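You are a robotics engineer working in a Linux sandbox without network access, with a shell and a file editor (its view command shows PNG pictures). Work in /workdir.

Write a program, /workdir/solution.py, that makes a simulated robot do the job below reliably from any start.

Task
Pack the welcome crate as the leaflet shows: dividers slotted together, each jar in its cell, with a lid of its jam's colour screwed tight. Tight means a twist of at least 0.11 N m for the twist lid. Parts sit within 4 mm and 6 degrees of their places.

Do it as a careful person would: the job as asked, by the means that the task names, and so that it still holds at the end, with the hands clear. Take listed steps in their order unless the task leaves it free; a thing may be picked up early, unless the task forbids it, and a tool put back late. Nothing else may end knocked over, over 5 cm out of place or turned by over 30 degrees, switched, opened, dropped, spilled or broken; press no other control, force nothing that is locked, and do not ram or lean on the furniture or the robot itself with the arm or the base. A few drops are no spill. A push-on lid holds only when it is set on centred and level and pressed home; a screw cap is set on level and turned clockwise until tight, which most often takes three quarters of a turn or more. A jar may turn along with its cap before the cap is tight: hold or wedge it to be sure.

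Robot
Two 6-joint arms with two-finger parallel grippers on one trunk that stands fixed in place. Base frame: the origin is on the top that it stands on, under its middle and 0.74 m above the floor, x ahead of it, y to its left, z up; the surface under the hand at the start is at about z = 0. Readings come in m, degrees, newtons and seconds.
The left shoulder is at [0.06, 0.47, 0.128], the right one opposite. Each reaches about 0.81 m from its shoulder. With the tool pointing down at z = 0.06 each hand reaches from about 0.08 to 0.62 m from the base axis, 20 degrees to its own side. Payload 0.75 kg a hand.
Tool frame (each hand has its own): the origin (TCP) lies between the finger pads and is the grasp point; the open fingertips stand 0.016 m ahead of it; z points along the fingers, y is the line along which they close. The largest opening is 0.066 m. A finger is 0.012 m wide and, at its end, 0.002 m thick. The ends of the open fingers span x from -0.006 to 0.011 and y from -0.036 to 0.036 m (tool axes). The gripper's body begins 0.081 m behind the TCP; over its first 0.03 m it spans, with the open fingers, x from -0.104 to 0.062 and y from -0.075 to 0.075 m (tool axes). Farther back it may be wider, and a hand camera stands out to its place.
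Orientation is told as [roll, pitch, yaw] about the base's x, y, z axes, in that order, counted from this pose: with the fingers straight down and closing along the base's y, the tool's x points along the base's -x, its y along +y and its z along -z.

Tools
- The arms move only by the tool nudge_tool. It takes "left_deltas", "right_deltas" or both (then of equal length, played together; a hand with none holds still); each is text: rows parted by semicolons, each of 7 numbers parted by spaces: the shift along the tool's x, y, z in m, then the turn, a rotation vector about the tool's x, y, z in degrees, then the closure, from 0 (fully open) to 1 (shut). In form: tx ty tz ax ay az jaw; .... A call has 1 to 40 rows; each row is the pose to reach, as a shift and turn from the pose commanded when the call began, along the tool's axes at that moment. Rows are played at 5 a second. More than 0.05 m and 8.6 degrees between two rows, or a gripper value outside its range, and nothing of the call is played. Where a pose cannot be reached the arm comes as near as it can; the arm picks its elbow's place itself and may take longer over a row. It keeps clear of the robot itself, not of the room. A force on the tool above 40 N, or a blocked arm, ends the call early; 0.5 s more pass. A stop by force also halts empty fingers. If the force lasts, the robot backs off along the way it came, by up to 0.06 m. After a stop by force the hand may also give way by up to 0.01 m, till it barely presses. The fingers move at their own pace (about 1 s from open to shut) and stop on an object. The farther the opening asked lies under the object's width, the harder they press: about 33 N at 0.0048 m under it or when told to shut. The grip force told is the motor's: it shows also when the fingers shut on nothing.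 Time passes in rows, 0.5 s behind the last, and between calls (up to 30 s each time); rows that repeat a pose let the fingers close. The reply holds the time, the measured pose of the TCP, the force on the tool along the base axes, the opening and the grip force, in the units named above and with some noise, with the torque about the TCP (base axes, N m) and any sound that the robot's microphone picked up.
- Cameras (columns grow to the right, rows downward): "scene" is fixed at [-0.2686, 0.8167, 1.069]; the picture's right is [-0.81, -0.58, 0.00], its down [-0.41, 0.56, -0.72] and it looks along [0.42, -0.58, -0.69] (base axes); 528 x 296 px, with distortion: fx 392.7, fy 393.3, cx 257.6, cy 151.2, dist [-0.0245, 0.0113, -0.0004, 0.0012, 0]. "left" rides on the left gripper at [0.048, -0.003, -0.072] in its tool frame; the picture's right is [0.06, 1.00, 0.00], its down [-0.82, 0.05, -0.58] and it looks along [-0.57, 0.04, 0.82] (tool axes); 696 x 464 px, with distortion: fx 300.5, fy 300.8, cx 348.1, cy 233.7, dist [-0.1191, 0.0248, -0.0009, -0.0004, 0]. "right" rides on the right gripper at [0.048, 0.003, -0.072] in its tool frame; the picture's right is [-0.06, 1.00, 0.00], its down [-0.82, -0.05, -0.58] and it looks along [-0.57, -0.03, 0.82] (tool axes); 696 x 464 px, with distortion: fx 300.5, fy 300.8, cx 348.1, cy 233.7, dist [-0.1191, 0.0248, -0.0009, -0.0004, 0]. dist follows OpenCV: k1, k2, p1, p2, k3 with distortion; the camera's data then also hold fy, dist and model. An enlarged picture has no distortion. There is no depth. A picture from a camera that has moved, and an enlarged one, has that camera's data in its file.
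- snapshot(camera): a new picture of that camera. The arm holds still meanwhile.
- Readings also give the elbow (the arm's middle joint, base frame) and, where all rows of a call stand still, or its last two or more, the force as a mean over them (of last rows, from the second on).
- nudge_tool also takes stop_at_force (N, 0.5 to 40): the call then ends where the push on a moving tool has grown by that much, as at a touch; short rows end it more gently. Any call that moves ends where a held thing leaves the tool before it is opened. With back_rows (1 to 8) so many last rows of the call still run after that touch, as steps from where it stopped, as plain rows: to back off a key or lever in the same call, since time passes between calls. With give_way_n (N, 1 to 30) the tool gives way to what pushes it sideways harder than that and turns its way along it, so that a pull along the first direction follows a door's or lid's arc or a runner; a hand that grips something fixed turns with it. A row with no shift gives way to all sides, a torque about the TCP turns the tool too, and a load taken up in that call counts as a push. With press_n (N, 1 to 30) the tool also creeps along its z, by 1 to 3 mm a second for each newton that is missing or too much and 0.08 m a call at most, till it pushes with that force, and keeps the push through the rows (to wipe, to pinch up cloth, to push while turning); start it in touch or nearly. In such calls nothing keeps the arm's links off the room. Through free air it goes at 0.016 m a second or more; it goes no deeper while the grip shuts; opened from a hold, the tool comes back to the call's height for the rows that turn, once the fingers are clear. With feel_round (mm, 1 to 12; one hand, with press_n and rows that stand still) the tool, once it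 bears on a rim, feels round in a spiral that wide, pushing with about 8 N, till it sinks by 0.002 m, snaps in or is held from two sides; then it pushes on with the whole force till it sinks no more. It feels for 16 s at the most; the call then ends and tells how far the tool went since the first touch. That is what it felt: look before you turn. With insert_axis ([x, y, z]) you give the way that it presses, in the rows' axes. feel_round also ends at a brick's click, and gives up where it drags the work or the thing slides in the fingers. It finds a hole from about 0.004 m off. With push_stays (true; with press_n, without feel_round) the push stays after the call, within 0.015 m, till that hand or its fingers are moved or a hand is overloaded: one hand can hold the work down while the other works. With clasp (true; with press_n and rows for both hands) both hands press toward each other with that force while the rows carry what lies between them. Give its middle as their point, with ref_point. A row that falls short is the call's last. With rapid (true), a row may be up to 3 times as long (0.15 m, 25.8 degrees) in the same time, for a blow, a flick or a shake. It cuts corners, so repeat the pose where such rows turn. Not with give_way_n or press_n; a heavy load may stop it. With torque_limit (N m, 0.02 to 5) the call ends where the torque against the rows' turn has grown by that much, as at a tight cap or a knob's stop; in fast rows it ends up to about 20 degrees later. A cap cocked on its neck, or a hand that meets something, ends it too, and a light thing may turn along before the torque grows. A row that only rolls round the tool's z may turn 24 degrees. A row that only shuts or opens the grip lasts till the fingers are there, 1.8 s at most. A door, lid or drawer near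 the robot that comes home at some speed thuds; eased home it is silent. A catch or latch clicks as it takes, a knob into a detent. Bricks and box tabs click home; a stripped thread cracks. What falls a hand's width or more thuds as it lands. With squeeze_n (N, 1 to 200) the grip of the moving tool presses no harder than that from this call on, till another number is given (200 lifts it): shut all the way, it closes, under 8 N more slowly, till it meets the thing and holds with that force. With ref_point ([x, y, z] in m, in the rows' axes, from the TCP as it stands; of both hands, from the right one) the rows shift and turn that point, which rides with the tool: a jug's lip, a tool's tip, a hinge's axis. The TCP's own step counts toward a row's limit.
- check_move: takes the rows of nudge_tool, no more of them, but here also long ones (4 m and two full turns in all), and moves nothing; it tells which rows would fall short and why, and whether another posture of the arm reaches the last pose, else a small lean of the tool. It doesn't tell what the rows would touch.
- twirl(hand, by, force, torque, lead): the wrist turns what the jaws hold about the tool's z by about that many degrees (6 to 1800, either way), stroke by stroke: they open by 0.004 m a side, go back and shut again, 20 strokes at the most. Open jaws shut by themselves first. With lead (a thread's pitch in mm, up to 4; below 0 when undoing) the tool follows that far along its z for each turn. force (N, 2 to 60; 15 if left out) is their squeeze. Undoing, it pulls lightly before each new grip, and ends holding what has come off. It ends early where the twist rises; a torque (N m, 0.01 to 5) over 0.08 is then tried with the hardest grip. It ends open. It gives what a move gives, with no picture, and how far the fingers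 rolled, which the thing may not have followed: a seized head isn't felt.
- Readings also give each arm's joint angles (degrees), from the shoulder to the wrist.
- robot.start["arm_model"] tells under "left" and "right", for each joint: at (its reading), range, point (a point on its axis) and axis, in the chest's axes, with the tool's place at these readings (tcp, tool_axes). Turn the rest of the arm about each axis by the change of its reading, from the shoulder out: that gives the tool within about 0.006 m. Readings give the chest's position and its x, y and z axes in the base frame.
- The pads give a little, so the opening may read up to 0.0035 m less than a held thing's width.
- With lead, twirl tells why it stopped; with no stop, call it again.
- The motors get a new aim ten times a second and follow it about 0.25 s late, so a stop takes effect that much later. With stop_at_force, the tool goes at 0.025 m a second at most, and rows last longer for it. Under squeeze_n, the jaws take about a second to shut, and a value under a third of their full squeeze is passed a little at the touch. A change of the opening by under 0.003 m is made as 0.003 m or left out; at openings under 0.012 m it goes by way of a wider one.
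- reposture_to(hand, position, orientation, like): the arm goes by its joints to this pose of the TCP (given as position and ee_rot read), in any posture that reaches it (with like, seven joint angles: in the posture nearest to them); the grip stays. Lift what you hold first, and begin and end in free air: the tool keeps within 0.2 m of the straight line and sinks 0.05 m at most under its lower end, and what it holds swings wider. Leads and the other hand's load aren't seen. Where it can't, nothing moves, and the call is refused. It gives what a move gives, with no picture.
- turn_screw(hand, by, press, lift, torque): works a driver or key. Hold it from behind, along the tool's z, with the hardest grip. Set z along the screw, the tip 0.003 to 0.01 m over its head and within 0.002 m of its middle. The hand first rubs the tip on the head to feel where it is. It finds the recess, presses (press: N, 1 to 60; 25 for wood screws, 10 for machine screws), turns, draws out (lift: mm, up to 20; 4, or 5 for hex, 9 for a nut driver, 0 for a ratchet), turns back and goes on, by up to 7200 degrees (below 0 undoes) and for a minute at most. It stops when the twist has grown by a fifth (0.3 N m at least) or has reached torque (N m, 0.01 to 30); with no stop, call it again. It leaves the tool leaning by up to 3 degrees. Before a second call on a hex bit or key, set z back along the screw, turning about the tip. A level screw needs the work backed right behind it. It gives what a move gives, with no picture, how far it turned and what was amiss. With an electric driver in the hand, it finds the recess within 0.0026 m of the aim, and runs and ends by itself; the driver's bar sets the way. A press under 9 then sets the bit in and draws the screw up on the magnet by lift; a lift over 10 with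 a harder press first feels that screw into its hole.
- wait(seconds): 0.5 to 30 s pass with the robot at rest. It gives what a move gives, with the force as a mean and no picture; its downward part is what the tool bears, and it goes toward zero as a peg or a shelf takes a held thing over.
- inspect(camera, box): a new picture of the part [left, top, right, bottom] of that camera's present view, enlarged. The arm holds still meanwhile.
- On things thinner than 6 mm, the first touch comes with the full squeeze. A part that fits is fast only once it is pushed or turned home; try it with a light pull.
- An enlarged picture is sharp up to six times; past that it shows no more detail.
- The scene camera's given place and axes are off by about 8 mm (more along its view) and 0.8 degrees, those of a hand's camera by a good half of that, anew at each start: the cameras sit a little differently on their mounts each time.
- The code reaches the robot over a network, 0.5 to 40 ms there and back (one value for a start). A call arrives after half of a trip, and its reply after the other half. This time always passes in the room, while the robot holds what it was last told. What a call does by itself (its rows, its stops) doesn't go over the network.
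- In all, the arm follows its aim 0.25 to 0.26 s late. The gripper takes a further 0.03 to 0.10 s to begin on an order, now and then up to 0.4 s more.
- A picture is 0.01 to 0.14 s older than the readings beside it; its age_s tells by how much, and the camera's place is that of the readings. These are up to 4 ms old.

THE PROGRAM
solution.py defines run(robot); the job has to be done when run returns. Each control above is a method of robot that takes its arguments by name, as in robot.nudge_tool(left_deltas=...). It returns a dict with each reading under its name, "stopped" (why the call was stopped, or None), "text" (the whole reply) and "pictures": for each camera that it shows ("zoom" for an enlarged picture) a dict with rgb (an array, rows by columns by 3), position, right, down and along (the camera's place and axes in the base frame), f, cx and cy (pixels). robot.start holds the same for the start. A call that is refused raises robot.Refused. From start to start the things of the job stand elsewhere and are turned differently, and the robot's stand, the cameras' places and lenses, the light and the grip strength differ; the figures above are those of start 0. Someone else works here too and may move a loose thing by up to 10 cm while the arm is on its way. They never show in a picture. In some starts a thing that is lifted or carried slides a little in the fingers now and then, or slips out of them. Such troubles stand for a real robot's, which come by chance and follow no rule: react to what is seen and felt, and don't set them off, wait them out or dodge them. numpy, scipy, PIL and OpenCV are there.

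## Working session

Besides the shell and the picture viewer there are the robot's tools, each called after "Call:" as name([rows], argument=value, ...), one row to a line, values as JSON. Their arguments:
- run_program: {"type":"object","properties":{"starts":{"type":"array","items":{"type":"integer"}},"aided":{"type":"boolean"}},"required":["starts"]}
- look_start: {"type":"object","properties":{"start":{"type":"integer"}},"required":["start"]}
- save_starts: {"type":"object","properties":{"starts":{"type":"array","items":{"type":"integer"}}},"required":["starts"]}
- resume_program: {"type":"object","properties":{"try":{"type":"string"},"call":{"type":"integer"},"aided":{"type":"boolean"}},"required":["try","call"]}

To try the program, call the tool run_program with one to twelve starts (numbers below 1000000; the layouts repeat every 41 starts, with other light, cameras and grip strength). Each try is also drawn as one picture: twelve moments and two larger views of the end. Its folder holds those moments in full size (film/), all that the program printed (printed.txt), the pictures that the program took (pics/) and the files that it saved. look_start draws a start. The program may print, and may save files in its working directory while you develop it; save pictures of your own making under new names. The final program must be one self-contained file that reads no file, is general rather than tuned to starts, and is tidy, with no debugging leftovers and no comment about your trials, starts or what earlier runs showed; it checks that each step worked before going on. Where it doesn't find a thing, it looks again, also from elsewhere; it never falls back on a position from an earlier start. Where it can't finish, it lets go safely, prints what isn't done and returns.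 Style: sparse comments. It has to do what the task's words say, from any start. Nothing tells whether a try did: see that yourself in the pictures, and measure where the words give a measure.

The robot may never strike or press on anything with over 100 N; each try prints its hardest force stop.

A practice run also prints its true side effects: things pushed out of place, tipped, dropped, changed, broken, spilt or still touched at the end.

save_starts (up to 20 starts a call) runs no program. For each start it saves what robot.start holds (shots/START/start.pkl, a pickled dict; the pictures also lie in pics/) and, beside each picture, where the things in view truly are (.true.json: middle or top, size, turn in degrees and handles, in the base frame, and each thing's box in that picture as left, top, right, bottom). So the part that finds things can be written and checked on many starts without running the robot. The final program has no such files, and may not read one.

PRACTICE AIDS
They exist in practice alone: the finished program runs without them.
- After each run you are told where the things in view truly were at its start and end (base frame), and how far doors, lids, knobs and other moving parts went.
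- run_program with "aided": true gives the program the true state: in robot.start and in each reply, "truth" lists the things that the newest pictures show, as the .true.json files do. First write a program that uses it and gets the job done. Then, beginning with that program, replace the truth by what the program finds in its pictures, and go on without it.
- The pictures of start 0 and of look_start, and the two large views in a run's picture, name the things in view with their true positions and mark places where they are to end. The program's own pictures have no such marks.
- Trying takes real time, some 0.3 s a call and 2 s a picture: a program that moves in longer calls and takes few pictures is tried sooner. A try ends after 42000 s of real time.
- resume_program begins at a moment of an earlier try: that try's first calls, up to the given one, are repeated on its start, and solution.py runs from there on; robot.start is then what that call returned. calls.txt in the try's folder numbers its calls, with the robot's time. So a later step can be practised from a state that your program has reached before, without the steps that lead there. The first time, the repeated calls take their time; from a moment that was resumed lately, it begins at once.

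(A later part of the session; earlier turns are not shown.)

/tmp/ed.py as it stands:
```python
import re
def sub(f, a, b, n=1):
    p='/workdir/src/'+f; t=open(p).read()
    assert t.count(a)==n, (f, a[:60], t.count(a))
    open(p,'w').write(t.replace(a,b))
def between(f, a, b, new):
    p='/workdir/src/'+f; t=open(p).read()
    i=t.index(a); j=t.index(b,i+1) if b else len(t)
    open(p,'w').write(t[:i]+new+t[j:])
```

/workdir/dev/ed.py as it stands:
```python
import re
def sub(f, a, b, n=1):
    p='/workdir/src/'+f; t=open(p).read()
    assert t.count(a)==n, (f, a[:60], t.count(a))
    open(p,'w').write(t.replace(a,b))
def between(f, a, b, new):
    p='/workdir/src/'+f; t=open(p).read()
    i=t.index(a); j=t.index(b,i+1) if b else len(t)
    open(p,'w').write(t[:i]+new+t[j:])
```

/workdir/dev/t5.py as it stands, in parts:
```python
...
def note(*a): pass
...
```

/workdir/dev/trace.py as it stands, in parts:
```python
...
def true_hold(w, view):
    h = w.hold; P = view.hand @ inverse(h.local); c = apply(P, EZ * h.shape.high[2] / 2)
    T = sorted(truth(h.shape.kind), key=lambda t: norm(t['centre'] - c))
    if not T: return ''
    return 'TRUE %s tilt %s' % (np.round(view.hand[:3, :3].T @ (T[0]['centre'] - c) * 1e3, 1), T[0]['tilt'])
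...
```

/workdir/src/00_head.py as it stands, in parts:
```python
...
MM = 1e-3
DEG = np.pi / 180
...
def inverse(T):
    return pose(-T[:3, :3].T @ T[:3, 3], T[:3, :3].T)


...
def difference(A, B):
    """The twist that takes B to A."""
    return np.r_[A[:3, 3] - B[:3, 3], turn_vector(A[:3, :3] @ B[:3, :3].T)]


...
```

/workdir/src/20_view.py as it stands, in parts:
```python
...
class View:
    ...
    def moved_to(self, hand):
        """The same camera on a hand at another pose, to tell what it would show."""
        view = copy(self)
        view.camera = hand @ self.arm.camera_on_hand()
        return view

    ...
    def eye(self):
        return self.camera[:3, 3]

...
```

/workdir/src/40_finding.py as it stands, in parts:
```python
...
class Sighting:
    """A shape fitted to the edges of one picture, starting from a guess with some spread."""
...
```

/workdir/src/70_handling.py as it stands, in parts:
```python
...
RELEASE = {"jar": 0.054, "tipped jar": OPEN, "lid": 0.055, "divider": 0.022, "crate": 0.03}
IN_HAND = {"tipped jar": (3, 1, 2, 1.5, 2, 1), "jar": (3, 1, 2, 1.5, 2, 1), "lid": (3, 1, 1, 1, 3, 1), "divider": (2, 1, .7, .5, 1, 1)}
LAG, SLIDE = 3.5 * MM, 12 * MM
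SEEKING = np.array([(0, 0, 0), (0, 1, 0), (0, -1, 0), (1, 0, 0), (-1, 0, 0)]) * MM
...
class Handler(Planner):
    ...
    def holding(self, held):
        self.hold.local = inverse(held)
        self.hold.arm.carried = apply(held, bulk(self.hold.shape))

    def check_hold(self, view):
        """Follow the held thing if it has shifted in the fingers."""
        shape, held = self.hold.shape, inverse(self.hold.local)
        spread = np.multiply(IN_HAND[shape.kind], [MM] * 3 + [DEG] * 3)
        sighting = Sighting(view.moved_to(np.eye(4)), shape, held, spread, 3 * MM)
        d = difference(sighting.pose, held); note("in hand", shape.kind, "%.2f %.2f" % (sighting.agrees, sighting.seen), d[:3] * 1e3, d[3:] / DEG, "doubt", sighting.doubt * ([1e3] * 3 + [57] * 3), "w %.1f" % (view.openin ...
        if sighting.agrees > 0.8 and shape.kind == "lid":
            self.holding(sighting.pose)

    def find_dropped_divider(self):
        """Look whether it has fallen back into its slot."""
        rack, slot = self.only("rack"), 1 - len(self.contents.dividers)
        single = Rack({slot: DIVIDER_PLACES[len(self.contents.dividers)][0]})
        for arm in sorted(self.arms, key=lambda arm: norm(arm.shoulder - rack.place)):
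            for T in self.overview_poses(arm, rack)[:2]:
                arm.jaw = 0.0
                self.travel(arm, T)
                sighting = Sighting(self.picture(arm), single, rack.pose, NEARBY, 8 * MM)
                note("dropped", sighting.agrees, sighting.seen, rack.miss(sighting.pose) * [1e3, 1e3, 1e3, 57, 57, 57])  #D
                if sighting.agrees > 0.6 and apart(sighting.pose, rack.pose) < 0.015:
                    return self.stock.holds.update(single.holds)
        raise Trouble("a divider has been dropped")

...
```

```bash
cd /workdir && cat src/65_plan.py src/55_room.py
```

```text
# ---------------------------------------------------------------- choosing grasps and places

CELLS = {jam: [(column * PITCH, side * PITCH / 2) for side in (1, -1)] for column, jam in zip((-1, 0, 1), JAMS)}
DIVIDER_PLACES = ((LONG, flat(0, 0, 0, FLOOR)), (SHORT, flat(-PITCH / 2, 0, np.pi / 2, FLOOR)),
                  (SHORT, flat(PITCH / 2, 0, np.pi / 2, FLOOR)))
PINCH = 12 * MM
YAWS = np.arange(0, 360, 15) * DEG
PLACING_YAWS = {"divider": (0, np.pi), "tipped jar": YAWS[9:16]}
RELAY_COST, DRAG_COST = 9, 14


class Grasp:
    """A way to take a thing: the arm, and its hand's pose in the thing's frame."""

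    def __init__(self, arm, point, yaw, lean, opening, pad=2 * MM):
        R = hand_down(yaw, lean * DEG)
        self.arm, self.point, self.lean, self.opening = arm, point, lean, opening
        self.local = pose(point - R @ [pad, 0, PINCH], R)
        self.cost, self.shape, self.cell, self.knocks = abs(lean) / 5, None, None, 0


def in_slot(slot):
    return flat(0, slot * RACK_PITCH, 0, RACK_FLOOR)


def bulk(shape):
    """Points that cover a thing, in its own frame."""
    if shape.period:
        return np.r_[corners(shape.low, shape.high), box_edges(shape.low, shape.high, 0.012)[0]]
    return np.r_[ring(JAR_RADIUS, 0, 16)[0], ring(JAR_RADIUS, shape.high[2], 16)[0]]


def wrist_over(point, height):
    return np.asarray(point) * [1, 1, 0] + EZ * (height + HAND)


def strain(slack):
    """The cost of working with so little of the arm's reach to spare."""
    return 1000 * (slack < 4 * MM) + 3 * np.clip(1 - slack / 0.04, 0, 1)


class Planner(Worker):
    """Chooses among the ways to take, carry and set down things."""

    def __init__(self, robot):
        super().__init__(robot)
        self.hold, self.tried = None, []

    def rate(self, arm, T, points, ignore, rise):
        """The cost of having the hand at T and rising from there; inf if it cannot."""
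        margin = min(arm.margin(T), arm.margin(raised(T, rise)))
        if margin < DEG or apply(T, points)[:, 2].min() < -0.5 * MM:
            return np.inf
        gap = self.gap([T, raised(T, 0.03), backed(T, 0.04)], points, ignore)
        if gap < 1.5 * MM:
            return np.inf
        repeats = sum(apart(T, P) < 0.02 and norm(difference(T, P)[3:]) < 40 * DEG for P in self.tried)
        return (max(12 - gap / MM, 0) + max(2 - margin / (10 * DEG), 0) + abs(arm.joints_for(T)[5]) / 2
                + 4 * repeats)

    def allowed(self, arm, poses):
        """Near the robot's own body, ask it whether the hand may go through these poses."""
        points = np.concatenate([apply(T, hand_points(OPEN)) for T in poses])
        if self.room.from_robot(points).min() > 0.05:
            return True
        self.make_way_for(arm)
        return arm.may_follow(self.route(arm, poses[0]) + poses)

    def rated(self, grasps, T, thing, rise):
        for grasp in grasps:
            grasp.cost += self.rate(grasp.arm, T @ grasp.local, hand_points(grasp.opening), [thing], rise)
        return sorted((g for g in grasps if np.isfinite(g.cost)), key=lambda g: g.cost)

    def divider_grasps(self, slot):
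        rack, grasps = self.only("rack"), []
        for arm, yaw, lean, side in product(self.free_arms(), (0, np.pi), (0, 10, -10, 20, -20), (1, -1)):
            for along in (0, 0.048) if self.stock.holds[slot] == LONG else (0.029 if lean else 0.022,):
                grasps.append(Grasp(arm, np.array([side * along, 0, 0.018 + abs(lean) * 0.12 * MM]), yaw, lean, 0.026))
                grasps[-1].cost += along * 80
        return self.rated(grasps, rack.pose @ in_slot(slot), rack, 0.045)

    def round_grasps(self, thing):
        height, pad, leans = (0.0615, 2 * MM, 30) if thing.kind == "jar" else (0.0095, 0.5 * MM, 50)
        grasps = [Grasp(arm, EZ * height, yaw, lean, 0.062, pad)
                  for arm, yaw, lean in product(self.free_arms(), YAWS, range(-leans, leans + 1, 10))]
        return self.rated(grasps, thing.pose, thing, 0.025)

    def tipped_grasp(self, thing):
        """A grasp that leans so far toward a lying jar's mouth that it can be stood up; else a plain one."""
        grasps = [Grasp(arm, EZ * JAR_RADIUS, yaw, side * lean, OPEN)
                  for arm, (yaw, side), lean in product(self.free_arms(), ((0, -1), (np.pi, 1)), (0, 35, 40, 45, 50))]
        for grasp in grasps:
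            grasp.cost += 30 * (not grasp.lean) + 4 * (grasp.lean > 0)
        for grasp in self.rated(grasps, thing.pose, thing, 0.03):
            T, upright = thing.pose @ grasp.local, copy(grasp)
            upright.local = inverse(TippedJar.upright) @ grasp.local
            if ((not grasp.lean or self.spare_place(upright, Jar(thing.colour), self.arms, [thing])[0] is not None)
                    and self.allowed(grasp.arm, [backed(T, 0.06), T])):
                return grasp
        raise Trouble("no hand can get at the tipped jar")

    def placements(self, grasp, shape, T, ignore, rise):
        """The poses for a held thing at T that its symmetry allows, best first."""
        points = np.r_[hand_points(0.022 if shape.kind == "divider" else 0.054), apply(inverse(grasp.local), bulk(shape))]
        poses = [T @ flat(0, 0, yaw) for yaw in PLACING_YAWS.get(shape.kind, YAWS)]
        costs = [self.rate(grasp.arm, raised(P @ grasp.local, 3 * MM), points, ignore, rise) for P in poses]
        return [poses[k] for k in np.argsort(costs) if np.isfinite(costs[k])]

    def placement(self, grasp, shape, T, ignore, rise):
        for P in self.placements(grasp, shape, T, ignore, rise)[:6]:
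            if self.allowed(grasp.arm, [raised(P @ grasp.local, rise), P @ grasp.local]):
                return P
        raise Trouble(f"the {grasp.arm.name} arm cannot get the {shape.kind} to its place")

    def free_rolls(self, arm, point):
        """The widest range of the wrist's roll that is clear with the hand upright at point."""
        rolls = np.arange(-156, 157, 12) * DEG
        points = hand_points(0.054)
        free = [np.isfinite(self.rate(arm, T, points, self.world.of("crate"), 0.018))
                and self.room.from_robot(apply(T, points)).min() > 0.012
                for T in (rolled_to(arm, point, roll) for roll in rolls)]
        edges = np.flatnonzero(np.diff(np.r_[0, free, 0])).reshape(-1, 2)
        first, last = max(edges, key=lambda edge: edge[1] - edge[0], default=(0, 1))
        return rolls[first], rolls[last - 1]

    def goes_straight(self, grasp, shape, cell):
        """Whether a jar or lid taken this way can be brought to its cell without a new grip."""
        T = self.crate.pose @ flat(*cell, 0, FLOOR)
        if shape.kind == "jar":
            return abs(grasp.lean) <= 30 and bool(self.placements(grasp, shape, T, [self.crate], 0.05))
        return not grasp.lean and np.diff(self.free_rolls(grasp.arm, T[:3, 3] + EZ * 0.083))[0] > 60 * DEG

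    def spare_place(self, grasp, shape, takers, ignore=(), crate_way=()):
        """A roomy spot of bare table for a held thing, from which one of the takers can have it."""
        spots = GRID[::2, ::2][cv2.blur(self.room.bare, (15, 15))[::2, ::2] > 0.7]
        spots = spots[spots[:, 0] > 0.08]
        room = np.min([self.room.gaps(spots + EZ * 0.01, ignore)]
                      + [from_block(spots, T, CRATE_HALF + 0.01, 1) for T in crate_way], 0)
        body = np.minimum(self.room.from_robot(spots + EZ * 0.1), self.room.from_leaflet(spots + EZ * 0.1))
        spare = np.max([arm.slack(wrist_over(spots, shape.high[2] + 0.04)) for arm in takers], 0)
        own = grasp.arm.slack(wrist_over(spots, shape.high[2] + 0.04)) + abs(grasp.lean) * 3 * MM
        cost = (strain(spare) + strain(own) + np.maximum(0.075 - room, 0) * 200 + np.maximum(0.12 - body, 0) * 100
                + norm(spots - self.crate.place) * 5 + 1000 * (room < 0.042))
        for k in np.argsort(cost)[:40:4]:
            if cost[k] < 1000 and self.placements(grasp, shape, flat(*spots[k, :2]), ignore, 0.025):
                return flat(*spots[k, :2]), cost[k]
        return None, np.inf

    def takers(self, cell):
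        wrist = wrist_over(apply(self.crate.pose, (*cell, 0)), 0.105)
        best = max(arm.slack(wrist) for arm in self.arms)
        return [arm for arm in self.arms if arm.slack(wrist) >= min(best, 0.015)]

    def plan_round(self, thing, cell):
        """The best grasp of a jar or lid, and whether it has to be handed on over the table."""
        detours, options = {}, []
        for grasp in self.round_grasps(thing):
            key = grasp.arm, grasp.lean
            if key not in detours:
                detours[key] = 0 if cell is None or self.goes_straight(grasp, thing.shape, cell) else (
                    RELAY_COST + self.spare_place(grasp, thing.shape, self.takers(cell), [thing])[1])
            options.append((grasp.cost + detours[key], grasp, detours[key] > 0))
        for cost, grasp, relay in sorted(options, key=lambda option: option[0])[:30]:
            T = thing.pose @ grasp.local
            if np.isfinite(cost) and self.allowed(grasp.arm, [backed(T, 0.06), T]):
                return grasp, relay
        raise Trouble(f"no hand can get at the {thing.colour} {thing.kind}")

    def pairing_costs(self, crates, kind, jam):
        """For each way to share out these things to their cells, its cost at each pose of the crate."""
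        cells = [cell for cell in CELLS[jam] if cell not in getattr(self.contents, kind + "s")]
        things = (self.world.of(kind, jam) + [None] * 2)[:max(len(cells), len(self.world.of(kind, jam)))]
        lean = 0.05 * (kind == "jar")

        def cost(thing, cell):
            wrists = wrist_over(crates[:, :3] @ (*cell, 0, 1), 0.11 + lean / 2)
            return np.min([strain(arm.slack(wrists) + lean) + RELAY_COST * (
                thing is not None and arm.slack(wrist_over(thing.place, 0.05 + lean)) + lean < 0)
                for arm in self.arms], 0)

        return {pairs: sum((cost(*pair) for pair in pairs), np.zeros(len(crates)))
                for pairs in (tuple(zip(order, cells)) for order in permutations(things))}

    def staging_costs(self, crates):
        """What the rest of the job would cost with the crate at each of these poses."""
        total = 4 * np.clip(np.sin(np.arctan2(crates[:, 1, 0], crates[:, 0, 0])) * 4, 0, 1)
        for kind, jam in product(("jar", "lid"), JAMS):
            total = total + np.min(list(self.pairing_costs(crates, kind, jam).values()), 0)
        for cell in (cell for cells in CELLS.values() for cell in cells if cell not in self.contents.lids):
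            from_pole = norm((crates[:, :2] @ (*cell, 0, 1)))
            total = total + 1000 * (from_pole < 0.14) + np.clip(0.19 - from_pole, 0, 1) * 400
        choices = [[self.hold]] if self.hold and self.hold.shape.kind == "divider" else []
        choices += [self.divider_grasps(slot) for slot in sorted(self.stock.holds, reverse=True)]
        for grasps, (_, place) in zip(choices, DIVIDER_PLACES[len(self.contents.dividers):]):
            wrists = [(g, backed(raised(place @ flat(0, 0, yaw) @ g.local, 0.075), HAND)[:, 3])
                      for g in grasps for yaw in (0, np.pi)]
            if wrists:
                total = total + np.min([g.cost + strain(g.arm.slack(crates[:, :3] @ w)) for g, w in wrists], 0)
        return total

    def wall_grasps(self):
        walls = [((x, np.sign(y) * (CRATE_HALF[1] - WALL / 2)), 0, (x, y)) for x, y in sum(CELLS.values(), [])]
        walls += [((np.sign(x) * (CRATE_HALF[0] - WALL / 2), y), np.pi / 2, (x, y)) for _, _, (x, y) in walls if x]
        grasps = [Grasp(arm, np.r_[point, 0.028], yaw + flip, lean, 0.03)
                  for arm, (point, yaw, cell), flip, lean in product(self.free_arms(), walls, (0, np.pi), (0, 15, -15))
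                  if cell not in self.contents.jars]
        for grasp in grasps:
            grasp.cost += norm(grasp.local[:2, 3]) * 40
        return self.rated(grasps, self.crate.pose, self.crate, 0.03)

    def plan_drag(self):
        """A grasp, a better place to slide the crate to and the things in its way; None to leave it."""
        crate, loose = self.crate, self.world.of("jar") + self.world.of("lid")
        shifts = np.array(list(product(*[np.arange(-0.2, 0.201, 0.01)] * 2, np.arange(-90, 91, 15) * DEG)))
        crates = np.array([flat(*crate.place[:2] + shift[:2], yaw_of(crate.pose) + shift[2]) for shift in shifts])
        blocking = np.zeros((len(loose), len(shifts)), bool)
        for (k, thing), share in product(enumerate(loose), np.linspace(1 / 8, 1, 8)):
            x, y = (thing.place[:2] - crate.place[:2] - share * shifts[:, :2]).T
            yaw = yaw_of(crate.pose) + share * shifts[:, 2]
            local = np.c_[x * np.cos(yaw) + y * np.sin(yaw), y * np.cos(yaw) - x * np.sin(yaw)]
            blocking[k] |= outside(np.abs(local) - CRATE_HALF) < JAR_RADIUS + 0.006 + 0.012 * share
        costs = self.staging_costs(np.r_[crates, [crate.pose]])
        costs = (costs[:-1] - costs[-1] + DRAG_COST + 40 * norm(shifts[:, :2]) + 3 * np.abs(shifts[:, 2])
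                 + DRAG_COST * blocking.sum(0))
        outline = bulk(crate.shape)
        needed = min(0.02, self.gap([crate.pose], outline, [crate] + loose) - 3 * MM)
        grasps = self.wall_grasps()
        for k in np.argsort(costs)[:np.sum(costs < 0)]:
            if self.gap([crates[k]], outline, [crate] + loose) < needed:
                continue
            way = line(crate.pose, crates[k], 0.008)
            if self.gap(way, outline, [crate] + loose) < needed / 2:
                continue
            blockers = [thing for thing, blocks in zip(loose, blocking[:, k]) if blocks]
            for grasp in grasps:
                hands = [T @ grasp.local for T in way]
                if (all(grasp.arm.margin(T) > 2 * DEG for T in [raised(hands[-1], 0.03)] + hands)
                        and self.gap(hands, hand_points(grasp.opening), [crate] + blockers) > 0.01
                        and self.allowed(grasp.arm, [crate.pose @ grasp.local] + hands)):
                    return grasp, crates[k], blockers
        return None


def rolled_to(arm, point, roll):
    """The upright hand at point, with about this roll of the wrist."""
    return pose(point, hand_down(arm.heading(point) - roll))


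# ---------------------------------------------------------------- free space

CELL = 5 * MM
GRID = np.stack([*np.mgrid[-0.2:0.95:CELL, -0.8:0.8:CELL], np.zeros((230, 320))], -1)
LEAFLET_HALF, LEAFLET_HEIGHT, LEAFLET_SLOPE = np.array([0.097, 0.21]), 0.265, 26 * DEG
WELL_SEEN = 0.48, 50 * DEG
POLE_RADIUS, PLATE_RADIUS, BASE_RADIUS = 0.05, 0.1, 0.06


def hand_points(opening):
    """Points that cover the fingers, the camera and the body, in the tool frame."""
    sections = finger_sections(opening)
    sections = np.concatenate([sections, (sections[:, 1:] + sections[:, :-1]) / 2], 1)
    middles = (sections[:, :, :2] + sections[:, :, 2:]) / 2
    blocks = (((26, -24, -95), (70, 24, -58)), ((-104, -32, -135), (62, 32, -83)),
              ((-30, -75, -125), (30, 75, -81)), ((-45, -45, -230), (45, 45, -135)))
    return np.concatenate([sections.reshape(-1, 3), middles.reshape(-1, 3)] + [
        np.r_[corners(low, high), box_edges(low, high, 25)[0]] * MM for low, high in blocks])


def outside(excess):
    """Signed distance from how far a point lies beyond each pair of faces."""
    return norm(np.maximum(excess, 0)) + np.minimum(excess.max(-1), 0)


def from_cylinder(points, centre, radius, height):
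    return outside(np.stack([norm(points[..., :2] - centre[:2]) - radius, points[..., 2] - height], -1))


def from_block(points, T, half, height):
    return outside(np.abs(apply(inverse(T), points)) - np.r_[half, height])


def from_thing(points, thing):
    if thing.kind == "crate":
        gaps = [from_cylinder(points, apply(thing.pose, (*cell, 0)), JAR_RADIUS, FLOOR + JAR_HEIGHT + 4 * MM)
                for cell in thing.shape.jars]
        return np.min(gaps + [from_block(points, thing.pose, CRATE_HALF, CRATE_HEIGHT)], 0)
    if thing.kind == "rack":
        gaps = [from_block(points, thing.pose @ flat(0, slot * RACK_PITCH), (length / 2, THICK / 2), CRATE_HEIGHT)
                for slot, length in thing.shape.holds.items()]
        return np.min(gaps + [from_block(points, thing.pose, (0.042, 0.057), RACK_TOP)], 0)
    if thing.kind == "tipped jar":
        return from_block(points, thing.pose, thing.shape.high[:2], thing.shape.high[2])
    if thing.kind == "jar":
        return np.minimum(from_cylinder(points, thing.place, JAR_RADIUS, 0.052),
                          from_cylinder(points, thing.place, LID_RADIUS, JAR_HEIGHT + 3 * MM))
    return from_cylinder(points, thing.place, LID_RADIUS, LID_HEIGHT)


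def quarter_seen_from(view, spots):
    return (view.eye[0] > spots[..., 0]) + 2 * (view.eye[1] > spots[..., 1])


class Room:
    """Where the table is bare, and how near points come to what stands on it."""

    def __init__(self, world):
        self.world, self.leaflet = world, None
        self.bare, self.coloured = np.zeros((2, *GRID.shape[:2]), np.float32)
        self.unseen = np.ones((*GRID.shape[:2], 4))

    def take_in(self, view):
        """Jam may glare from one side, so a look counts most for the quarter that it came from."""
        pixels, above = view.pixels(GRID), view.pixels(GRID + EZ * 0.015)
        shown = (view.at(view.clear, pixels) > 0) & in_range(view, GRID, 0.75, 68 * DEG)
        self.bare = np.maximum(self.bare, view.likeness("table", pixels) * shown)
        self.coloured = np.max([self.coloured] + [view.likeness(jam, above) * shown for jam in JAMS], 0)
        shown &= in_range(view, GRID, *WELL_SEEN)
        self.unseen[shown] *= 0.6 - 0.4 * np.eye(4)[quarter_seen_from(view, GRID[shown])]

    def forget(self, place, radius, urgency):
        near = norm(GRID[..., :2] - place[:2]) < radius
        self.bare[near], self.coloured[near], self.unseen[near] = 0, 0, urgency

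    def vacate(self, place, radius=0.04):
        self.bare[norm(GRID[..., :2] - place[:2]) < radius] = 1

    def worth_a_look(self):
        """For each spot in reach and each quarter, how much reason there is to search it from there."""
        stretch = np.min([norm(GRID - arm.shoulder * [1, 1, 0]) for arm in self.world.arms], 0)
        free = (stretch < 0.77) & (GRID[..., 0] > 0) & (self.gaps(GRID + EZ * 5 * MM) > 0.012)
        promise = cv2.blur(1 - self.bare, (5, 5)) ** 2 * (0.03 + cv2.blur(self.coloured, (5, 5)))
        return self.unseen * (free * promise)[..., None]

    def find_leaflet(self):
        """The leaflet stands ahead and faces the robot; its foot is a wide notch in the bare table."""
        ahead = (GRID[..., 0] > 0.35) & (np.abs(GRID[..., 1]) < 0.5)
        x, y = np.mgrid[-52:53, -52:53] * CELL
        best = 0.0
        for yaw in np.arange(-30, 31, 1.5) * DEG:
            local = np.stack([x, y], -1) @ rz(yaw)[:2, :2]
            depth = (np.abs(local) - LEAFLET_HALF).max(-1)
            front = (local[..., 0] < 0.02) * 1.0
            inner, outer = (front * (depth * side > 0) * (depth * side < 0.02) for side in (-1, 1))
            score = ahead * (cv2.filter2D(1 - self.bare, -1, inner / inner.sum(), borderType=cv2.BORDER_CONSTANT)
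                             * cv2.filter2D(self.bare, -1, outer / outer.sum(), borderType=cv2.BORDER_CONSTANT))
            if score.max() > best:
                best, T = score.max(), flat(*GRID.reshape(-1, 3)[score.argmax(), :2], yaw)
        self.leaflet_score = best  #D
        self.leaflet = T if best > 0.55 else None

    def from_robot(self, points):
        gaps = [from_cylinder(points, np.zeros(2), POLE_RADIUS, 1.0)]
        for arm in self.world.arms:
            gaps += [from_cylinder(points, arm.shoulder, PLATE_RADIUS, 0.02),
                     from_cylinder(points, arm.shoulder, BASE_RADIUS, 0.17)]
        return np.min(gaps, 0)

    def from_leaflet(self, points):
        if self.leaflet is None:
            return 0.54 + points[..., 2] / 2 - points[..., 0]
        x, y, z = np.moveaxis(apply(inverse(self.leaflet), points), -1, 0)
        face = z * np.sin(LEAFLET_SLOPE) - (x + LEAFLET_HALF[0]) * np.cos(LEAFLET_SLOPE)
        wedge = outside(np.stack([face, np.abs(y) - LEAFLET_HALF[1], z - LEAFLET_HEIGHT], -1))
        return np.minimum(wedge, LEAFLET_HALF[0] + 0.03 - x) - 8 * MM

    def gaps(self, points, ignore=()):
        """Each point's distance from everything but the table, true up to a hand's breadth."""
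        low, high = (pick(points.reshape(-1, 3), 0)[:2] for pick in (np.min, np.max))
        near = [t for t in self.world.things if t not in ignore
                and norm(np.clip(t.place[:2], low, high) - t.place[:2]) < t.shape.size + 0.08]
        return np.min([self.from_robot(points), self.from_leaflet(points)]
                      + [from_thing(points, t) for t in near], 0)
```

```bash
cd /workdir && for s in 4:267 38:199 38:278 18:110 18:195; do r=${s%:*}; n=${s#*:}; echo "== $s"; awk -v n=$n '{i=substr($1,2,length($1)-2)+0; if (i>=n-16 && i<=n) print}' runs/026_start$r/notes.txt | cut -c1-190; done
```

```text
== 4:267
[252] in hand divider 0.49 0.50 [-0.48  0.08  0.92] [0.21 0.49 0.32] doubt [0.6  0.06 0.48 0.11 0.68 0.05] w 5.1 TRUE [ 1.  -1.2  0.6] tilt 0
[252] measure crate 1.00 0.29 [0.27 0.01 0.17] 0.10249662244828117 doubt [0.71 7.97 0.12]
[255] measure crate 1.00 0.62 [-0.44 -0.28  0.21] 0.041401175249839356 doubt [0.08 0.07 0.04]
[259]   lower [-0.34  0.07 -0.56] Fz 5.3
[260]   lower [-0.42  1.35  0.27] Fz 0.2
[261]   lower [-0.72  0.08  0.07] Fz -2.6
[262]   lower [-0.13 -0.07 -1.41] Fz -2.6
[263]   lower [ 0.17  0.01 -0.42] Fz 5.5
[264]   lower [-0.03 -0.01 -0.13] Fz 5.8
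[265]   lower [0.05 0.49 6.47] Fz 19.1
[266]   lower [0.05 0.49 6.07] Fz 16.5
[267] TROUBLE short divider the divider did not go home
[267] ===== short divider t 441.7
== 38:199
[191]   lower [-0.47 -0.98 -3.78] Fz 5.8
[192]   lower [-1.53 -0.48 -0.4 ] Fz -6.5
[193]   lower [-0.14 -0.16 -1.52] Fz 1.6
[194]   lower [-0.79 -0.07 -0.36] Fz 1.4
[195]   lower [-0.42  0.51  0.03] Fz 5.7
[196]   lower [0.06 0.7  1.74] Fz 6.1
[197]   lower [0.05 0.99 6.13] Fz 13.9
[198]   lower [0.04 1.08 5.81] Fz 16.4
[199] TROUBLE short divider the divider did not go home
[199] ===== short divider t 330.7
== 38:278
[263] in hand divider 1.00 0.78 [-0.65 -0.26  0.21] [0.21 0.22 0.16] doubt [0.1  0.04 0.22 0.07 0.19 0.03] w 5.4 TRUE [-0.4 -3.5 -0.4] tilt 0
[266] in hand divider 0.67 0.74 [-1.44 -0.35 -0.1 ] [0.05 1.42 0.27] doubt [1.11 0.05 0.58 0.12 0.59 0.06] w 5.4 TRUE [ 3.3 -1.1  0. ] tilt 0
[266] measure crate 1.00 0.60 [-0.32 -0.44  0.42] -0.01515655134931229 doubt [0.05 0.07 0.03]
[270]   lower [-0.14 -0.02 -2.03] Fz 1.8
[271]   lower [ 1.01 -0.46 -1.72] Fz -7.8
[272]   lower [-0.71  0.99  0.44] Fz 1.9
[273]   lower [ 0.26  0.51 -0.21] Fz 5.5
[274]   lower [ 0.23  0.3  -1.49] Fz 6.3
[275]   lower [ 0.4   0.2  -0.98] Fz 10.4
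[276]   lower [0.18 0.81 4.9 ] Fz 16.9
[277]   lower [0.18 0.91 4.8 ] Fz 13.2
[278] TROUBLE short divider the divider did not go home
[278] ===== short divider t 445.8
== 18:110
[94] measure crate 0.99 0.63 [-0.34 -0.28  0.1 ] 0.06315853924896551 doubt [0.08 0.08 0.05]
[103]   lower [ 1.16  1.06 -2.3 ] Fz 5.0
[104]   lower [ 2.08  0.65 -0.42] Fz -0.9
[105]   lower [0.66 0.65 0.3 ] Fz -1.4
[106]   lower [ 0.89  1.43 -0.81] Fz -1.7
[107]   lower [1.32 1.46 1.78] Fz 9.0
[108]   lower [1.05 1.38 5.66] Fz 17.3
[109]   lower [1.05 1.38 5.66] Fz 18.8
[110] TROUBLE long divider the divider did not go home
[110] ===== long divider t 176.2
== 18:195
[180] in hand divider 0.57 0.50 [-1.05 -1.29  0.44] [ 1.37 -0.63 -0.24] doubt [0.76 0.06 0.61 0.15 0.73 0.07] w 5.1 TRUE [-0.5 -4.3 -0.1] tilt 1
[180] measure crate 1.00 0.30 [-0.01  0.01 -0.09] -0.04119943840316929 doubt [0.61 7.98 0.11]
[183] measure crate 1.00 0.63 [-0.13  0.29  0.07] 0.04504718034531556 doubt [0.08 0.07 0.05]
[187]   lower [-0.37 -2.89 -2.54] Fz 4.4
[188]   lower [ 1.97 -2.36 -0.68] Fz -2.9
[189]   lower [ 3.27 -2.18 -1.91] Fz -2.4
[190]   lower [ 3.39 -2.1  -2.23] Fz -3.1
[191]   lower [ 2.1  -2.53 -4.58] Fz 4.2
[192]   lower [ 1.81 -1.82 -0.09] Fz 9.0
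[193]   lower [ 1.85 -0.72  6.79] Fz 18.1
[194]   lower [ 1.45 -0.42  4.39] Fz 4.6
[195] TROUBLE short divider the divider did not go home
[195] ===== short divider t 286.5
```

```bash
cd /workdir && mkdir -p bak/026 && cp src/* bak/026/ && ls runs/026_start4/*.ck runs/026_start38/*.ck runs/026_start18/*.ck runs/026_start25/*.ck | sed 's/runs.026_start//' | tr '\n' ' '; python - <<'E'
import sys; sys.path.insert(0,'dev')
from ed import *
f='70_handling.py'
sub(f,'''IN_HAND = {"tipped jar": (3, 1, 2, 1.5, 2, 1), "jar": (3, 1, 2, 1.5, 2, 1), "lid": (3, 1, 1, 1, 3, 1), "divider": (2, 1, .7, .5, 1, 1)}
''','''IN_HAND = np.array([3 * MM, 1 * MM, 2.5 * MM, 1 * DEG, 3 * DEG, 1 * DEG])
''')
between(f,'    def check_hold(self, view):','    def find_dropped_divider','''    def follow_lid(self, view):
        """Keep track of a held lid, which may shift in the fingers; whether the picture shows it."""
        if not self.hold or self.hold.shape.kind != "lid":
            return False
        held = inverse(self.hold.local)
        sighting = Sighting(view.moved_to(np.eye(4)), self.hold.shape, held, IN_HAND, 3 * MM)
        d = difference(sighting.pose, held); note("in hand", "%.2f %.2f" % (sighting.agrees, sighting.seen), d[:3] * 1e3, d[3:] / DEG, "doubt", sighting.doubt * ([1e3] * 3 + [57] * 3), "w %.1f" % (view.opening * 1e3), true_hold(self, view))  #D
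        if sighting.agrees > 0.55:
            self.holding(sighting.pose)
        return sighting.agrees > 0.55

''')
E
grep -n "check_hold" src/*; grep -h "in hand lid" runs/026*/notes.txt runs/022*/notes.txt | awk '{print int($5*10)}' | sort -n | uniq -c
```

```text
18/ck110.ck 18/ck157.ck 18/ck195.ck 18/ck241.ck 18/ck289.ck 18/ck330.ck 18/ck372.ck 18/ck418.ck 18/ck464.ck 18/ck47.ck 18/ck505.ck 18/ck550.ck 18/ck610.ck 18/ck662.ck 18/ck670.ck 18/ck726.ck 18/ck782.ck 18/ck837.ck 25/ck121.ck 25/ck167.ck 25/ck209.ck 25/ck258.ck 25/ck295.ck 25/ck333.ck 25/ck404.ck 25/ck442.ck 25/ck45.ck 25/ck455.ck 25/ck467.ck 25/ck514.ck 25/ck575.ck 25/ck632.ck 25/ck672.ck 25/ck679.ck 25/ck688.ck 25/ck697.ck 25/ck706.ck 25/ck715.ck 25/ck724.ck 25/ck733.ck 25/ck742.ck 38/ck1021.ck 38/ck156.ck 38/ck199.ck 38/ck242.ck 38/ck278.ck 38/ck320.ck 38/ck329.ck 38/ck378.ck 38/ck419.ck 38/ck45.ck 38/ck461.ck 38/ck502.ck 38/ck548.ck 38/ck595.ck 38/ck653.ck 38/ck715.ck 38/ck810.ck 38/ck870.ck 38/ck947.ck 4/ck186.ck 4/ck230.ck 4/ck267.ck 4/ck310.ck 4/ck347.ck 4/ck389.ck 4/ck431.ck 4/ck473.ck 4/ck50.ck 4/ck514.ck 4/ck554.ck 4/ck614.ck 4/ck672.ck 4/ck726.ck 4/ck777.ck 4/ck826.ck src/70_handling.py:50:            self.check_hold(view)
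src/70_handling.py:92:        self.check_hold(self.picture(arm))
src/70_handling.py:169:        self.check_hold(self.picture(arm))
src/70_handling.py:209:            self.check_hold(view)  #D
src/70_handling.py:285:                self.check_hold(view)
src/70_handling.py:306:            self.check_hold(self.picture(arm))
      4 0
      1 3
      2 4
      6 5
     13 6
     25 7
     59 8
    125 9
     63 10
```

```bash
cd /workdir && grep -H "in hand lid" runs/026*/notes.txt runs/022*/notes.txt | awk '$5<0.72' | sed 's/runs.//; s/.notes.txt//; s/doubt.*w / w /' | cut -c1-150
```

```text
026_start18:[574] in hand lid 0.53 0.79 [ 0.25  0.09 -0.25] [ 0.02 -0.71  0.  ]  w 47.3 TRUE [ 3.8  1.1 -0.6] tilt 0
026_start18:[750] in hand lid 0.61 0.79 [-0.69 -0.06  0.69] [-0.6  -0.85 -0.  ]  w 47.9 TRUE [ 4.4  0.8 -0.4] tilt 2
026_start19:[686] in hand lid 0.58 0.75 [ 0.14 -0.08 -0.27] [ 0.23  0.27 -0.  ]  w 47.2 TRUE [-3.4 -0.6  0.5] tilt 1
026_start19:[741] in hand lid 0.00 0.79 [0. 0. 0.] [0. 0. 0.]  w 48.0 TRUE [ 2.9 -1.8 -7.5] tilt 1
026_start19:[745] in hand lid 0.00 0.79 [0. 0. 0.] [0. 0. 0.]  w 48.0 TRUE [-2.3  3.7 -8.1] tilt 1
026_start21:[800] in hand lid 0.70 0.77 [ 0.45  0.01 -0.07] [ 0.25 -2.98  0.01]  w 48.1 TRUE [1.1 2.1 0.1] tilt 0
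026_start23:[535] in hand lid 0.56 0.81 [-0.23  0.03  0.36] [ 0.26 -2.6   0.01]  w 47.9 TRUE [-2.5  3.8 -0. ] tilt 0
026_start23:[663] in hand lid 0.58 0.78 [-0.03  0.06  0.18] [ 0.54 -3.3   0.03]  w 47.5 TRUE [-2.1  3.3 -0.2] tilt 0
026_start25:[656] in hand lid 0.61 0.79 [-0.19 -0.39  3.68] [ 0.12  2.61 -0.  ]  w 46.5 TRUE [7.9 2.6 3.5] tilt 0
026_start25:[670] in hand lid 0.62 0.77 [ 0.06 -0.01  3.07] [-0.06  2.77  0.  ]  w 46.5 TRUE [8.2 2.  4.5] tilt 1
026_start25:[791] in hand lid 0.00 0.77 [0. 0. 0.] [0. 0. 0.]  w 46.8 TRUE [ 0. -7.  3.] tilt 87
026_start26:[503] in hand lid 0.57 0.77 [ 0.25  0.28 -1.24] [-0.28  0.45  0.01]  w 47.9 TRUE [ 6.2  2.3 -0.8] tilt 0
026_start26:[560] in hand lid 0.59 0.78 [ 0.18 -0.18 -0.31] [-0.17 -0.58 -0.  ]  w 46.8 TRUE [ 6.8  1.3 -0.4] tilt 1
026_start4:[696] in hand lid 0.68 0.79 [-1.22 -0.09  1.06] [-0.78  1.1   0.03]  w 47.7 TRUE [1.2 2.  0.1] tilt 1
026_start4:[797] in hand lid 0.62 0.77 [-0.25  0.1   0.25] [ 0.09 -0.9   0.  ]  w 47.8 TRUE [0.3 1.7 0.4] tilt 1
022_start0:[534] in hand lid 0.67 0.81 [ 1.39 -0.28  0.95] [-0.62  2.12  0.02]  w 47.9 TRUE [-0.8 -2.3  1.3] tilt 0
022_start0:[596] in hand lid 0.61 0.75 [ 0.37 -0.11 -0.6 ] [ 0.59  0.4  -0.  ]  w 47.5 TRUE [-2.2 -3.5  0.3] tilt 0
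022_start0:[653] in hand lid 0.67 0.80 [-0.3  -0.46  0.37] [-0.12 -1.43  0.  ]  w 47.5 TRUE [-3.1 -2.4  0.6] tilt 2
022_start0:[1072] in hand lid 0.00 0.77 [0. 0. 0.] [0. 0. 0.]  w 46.9 TRUE [ 7.4  3.6 -0.6] tilt 87
022_start0:[1083] in hand lid 0.33 0.83 [4.57 0.25 0.63] [-0.25  9.2   0.06]  w 46.9 TRUE [ 5.4  2.1 -0.5] tilt 84
022_start0:[1093] in hand lid 0.44 0.79 [ 1.33 -0.28  0.33] [ 0.2  12.55 -0.01]  w 43.9 TRUE [0.2 2.5 3.7] tilt 89
022_start11:[560] in hand lid 0.64 0.75 [ 0.01  0.03 -0.29] [-0.41 -1.75 -0.02]  w 47.1 TRUE [ 3.3  3.4 -0.2] tilt 0
022_start11:[661] in hand lid 0.41 0.78 [ 0.15 -0.28 -0.33] [-0.09 -0.04 -0.  ]  w 47.9 TRUE [ 3.4  3.5 -0.6] tilt 2
022_start11:[826] in hand lid 0.68 0.77 [ 0.19 -0.1  -0.29] [ 0.04 -0.45  0.  ]  w 47.9 TRUE [ 1.7  3.8 -0.5] tilt 1
022_start6:[647] in hand lid 0.64 0.81 [-0.24 -0.29 -0.06] [-0.4   0.85  0.01]  w 47.1 TRUE [-6.4 -4.9 -0.4] tilt 0
022_start8:[540] in hand lid 0.65 0.77 [ 0.41  0.23 -0.65] [ 0.87  1.45 -0.01]  w 47.3 TRUE [-0.  -4.3  0.1] tilt 1
022_start8:[590] in hand lid 0.71 0.79 [-0.29 -0.35  0.57] [-0.47 -1.47 -0.01]  w 47.1 TRUE [ 0.5 -4.1 -0.1] tilt 0
022_start8:[650] in hand lid 0.71 0.79 [-1.26 -0.07  0.83] [-0.82  2.53  0.03]  w 47.3 TRUE [-2.4  2.1 -0.4] tilt 1
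022_start8:[1322] in hand lid 0.66 0.79 [-0.03  0.11  0.11] [-0.17 -1.41 -0.  ]  w 47.3 TRUE [-3.3  2.7 -0.2] tilt 0
```

```bash
cd /workdir && awk '{i=substr($1,2,length($1)-2)+0; if (i>=715 && i<=790) print}' runs/026_start19/notes.txt | cut -c1-170; cat dev/m5.py
```

```text
[715]   tighten 284 twist 0.173 0.27 [ 0.29 -0.25  0.64] Fz 22.8 14 TRUE lid [ 0.  0. 30.] t0 jar y-24 rel 239
[716]   tighten 292 twist 0.209 0.32 [ 0.49 -0.25  0.64] Fz 23.4 16 TRUE lid [ 0.  0. 30.] t0 jar y-32 rel 239
[717]   tighten 300 twist 0.195 0.29 [ 0.59 -0.25  0.65] Fz 25.0 16 TRUE lid [ 0.  0. 30.] t0 jar y-40 rel 239
[718] ===== checking the last part t 962.4
[722] measure crate 1.00 0.49 [-0.08 -0.26  0.05] 0.014177000573632585 doubt [0.13 0.13 0.06]
[722] lid covers 1.0
[722] done TRUE der(0,0,25 y0) der(31,1,25 y1) der(-31,-0,25 y1) jar(63,31,39) jar(63,-30,39) jar(1,31,39) jar(2,-31,39) jar(-60,-31,39) jar(-61,32,39) lid(63,-30,69) lid
[722] ===== marmalade lid t 967.8
[725] measure lid 1.00 1.00 [-1.95 -0.91 -1.09] -1.1282724156355135e-20 doubt [0.16 0.09 3.98]
[729] measure lid 1.00 1.00 [-0.53 -0.2  -0.91] 3.6000452702331997e-19 doubt [0.12 0.07 3.98]
[730]   lower [0.41 0.86 1.19] Fz 1.9
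[731]   lower [-0.78 -0.44 -2.43] Fz 5.1
[732]   lower [ 0.13  0.23 -1.54] Fz 0.5
[738] grab lid right 10 [-0.12 -0.54  2.74] width 48.0
[741] in hand lid 0.00 0.79 [0. 0. 0.] [0. 0. 0.] doubt [3.   1.   1.   0.99 2.98 0.99] w 48.0 TRUE [ 2.9 -1.8 -7.5] tilt 1
[745] in hand lid 0.00 0.79 [0. 0. 0.] [0. 0. 0.] doubt [3.   1.   1.   0.99 2.98 0.99] w 48.0 TRUE [-2.3  3.7 -8.1] tilt 1
[746]   lower [0.22 0.71 1.61] Fz 6.5
[747]   lower [-0.   -0.18  0.66] Fz 6.2
[748]   lower [ 0.13 -0.14  1.22] Fz 5.9
[758] measure lid 0.98 1.00 [-0.39 -2.46  0.7 ] 4.514456105964538e-15 doubt [0.09 0.13 3.97]
[762] measure lid 1.00 1.00 [-0.17 -0.13  0.41] 2.7772076873966664e-15 doubt [0.07 0.09 3.98]
[763]   lower [0.7  0.15 1.59] Fz 5.9
[764]   lower [0.59 0.42 1.26] Fz 5.7
[765]   lower [0.48 0.41 1.54] Fz 6.3
[769] grab lid right 0 [-0.38 -0.4  -0.43] width 48.0
[772] in hand lid 1.00 0.80 [-0.85  0.12  0.28] [ 0.16 -0.51 -0.  ] doubt [0.11 0.07 0.25 0.62 0.97 0.99] w 48.0 TRUE [0.1 4.2 0.2] tilt 0
[776] in hand lid 0.97 0.80 [ 0.07 -0.08  0.01] [ 0.02 -0.23 -0.  ] doubt [0.11 0.06 0.23 0.59 0.93 0.99] w 48.0 TRUE [-3.8 -1.3 -0.7] tilt 0
[776] jar in cell 1.00 1.00 [-0.53  0.74  0.05] [0.5  0.53 0.99]
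[780]   lower [ 0.31 -0.06  0.54] Fz 5.6
[781]   lower [ 0.34 -0.   -0.05] Fz 4.3
[782]   lower [ 0.17 -0.45  0.27] Fz 7.5
[784] lid on [ 0.43 -0.24  0.09] TRUE lid [ 0.  0. 33.] t0 jar y149 rel 242
[785]   run 42 twist 0.102 0.08 [ 0.76 -0.26 -0.35] Fz 10.2 TRUE lid [ 0.  0. 33.] t0 jar y149 rel 283
[786]   run 84 twist 0.072 0.04 [ 0.79 -0.48 -0.79] Fz 11.4 TRUE lid [ 0.  0. 32.] t0 jar y148 rel 324
[787]   run 126 twist 0.067 0.01 [ 0.6  -0.65 -1.31] Fz 9.0 TRUE lid [ 0.  0. 32.] t0 jar y148 rel 6
[788]   run 168 twist 0.112 0.1 [ 0.45 -0.53 -1.84] Fz 17.6 TRUE lid [ 0.  0. 31.] t0 jar y148 rel 48
[789]   run 210 twist 0.103 0.11 [ 0.49 -0.49 -2.29] Fz 15.1 TRUE lid [ 0.  0. 31.] t0 jar y148 rel 90
[790]   run 252 twist 0.194 0.19 [ 0.71 -0.49 -3.16] Fz 18.3 TRUE lid [ 0.  0. 31.] t0 jar y148 rel 132
from lib import *
ims=[]
a=sys.argv[1:]
for run,js in zip(a[::2],a[1::2]):
    S=list(shots(load(run)))
    for j in map(int,js.split(',')):
        i,c,p,last,tr=[s for s in S if s[0]<=j][-1]; im=pic(p)['rgb'].copy(); cv2.putText(im,f'{run[-7:]} {i} {c}',(5,20),0,.6,(255,255,0),2); ims.append(cv2.resize(im,None,fx=.8,fy=.8,interpolation=cv2.INTER_AREA))
mont(ims,3,'/workdir/view/m.png')
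```

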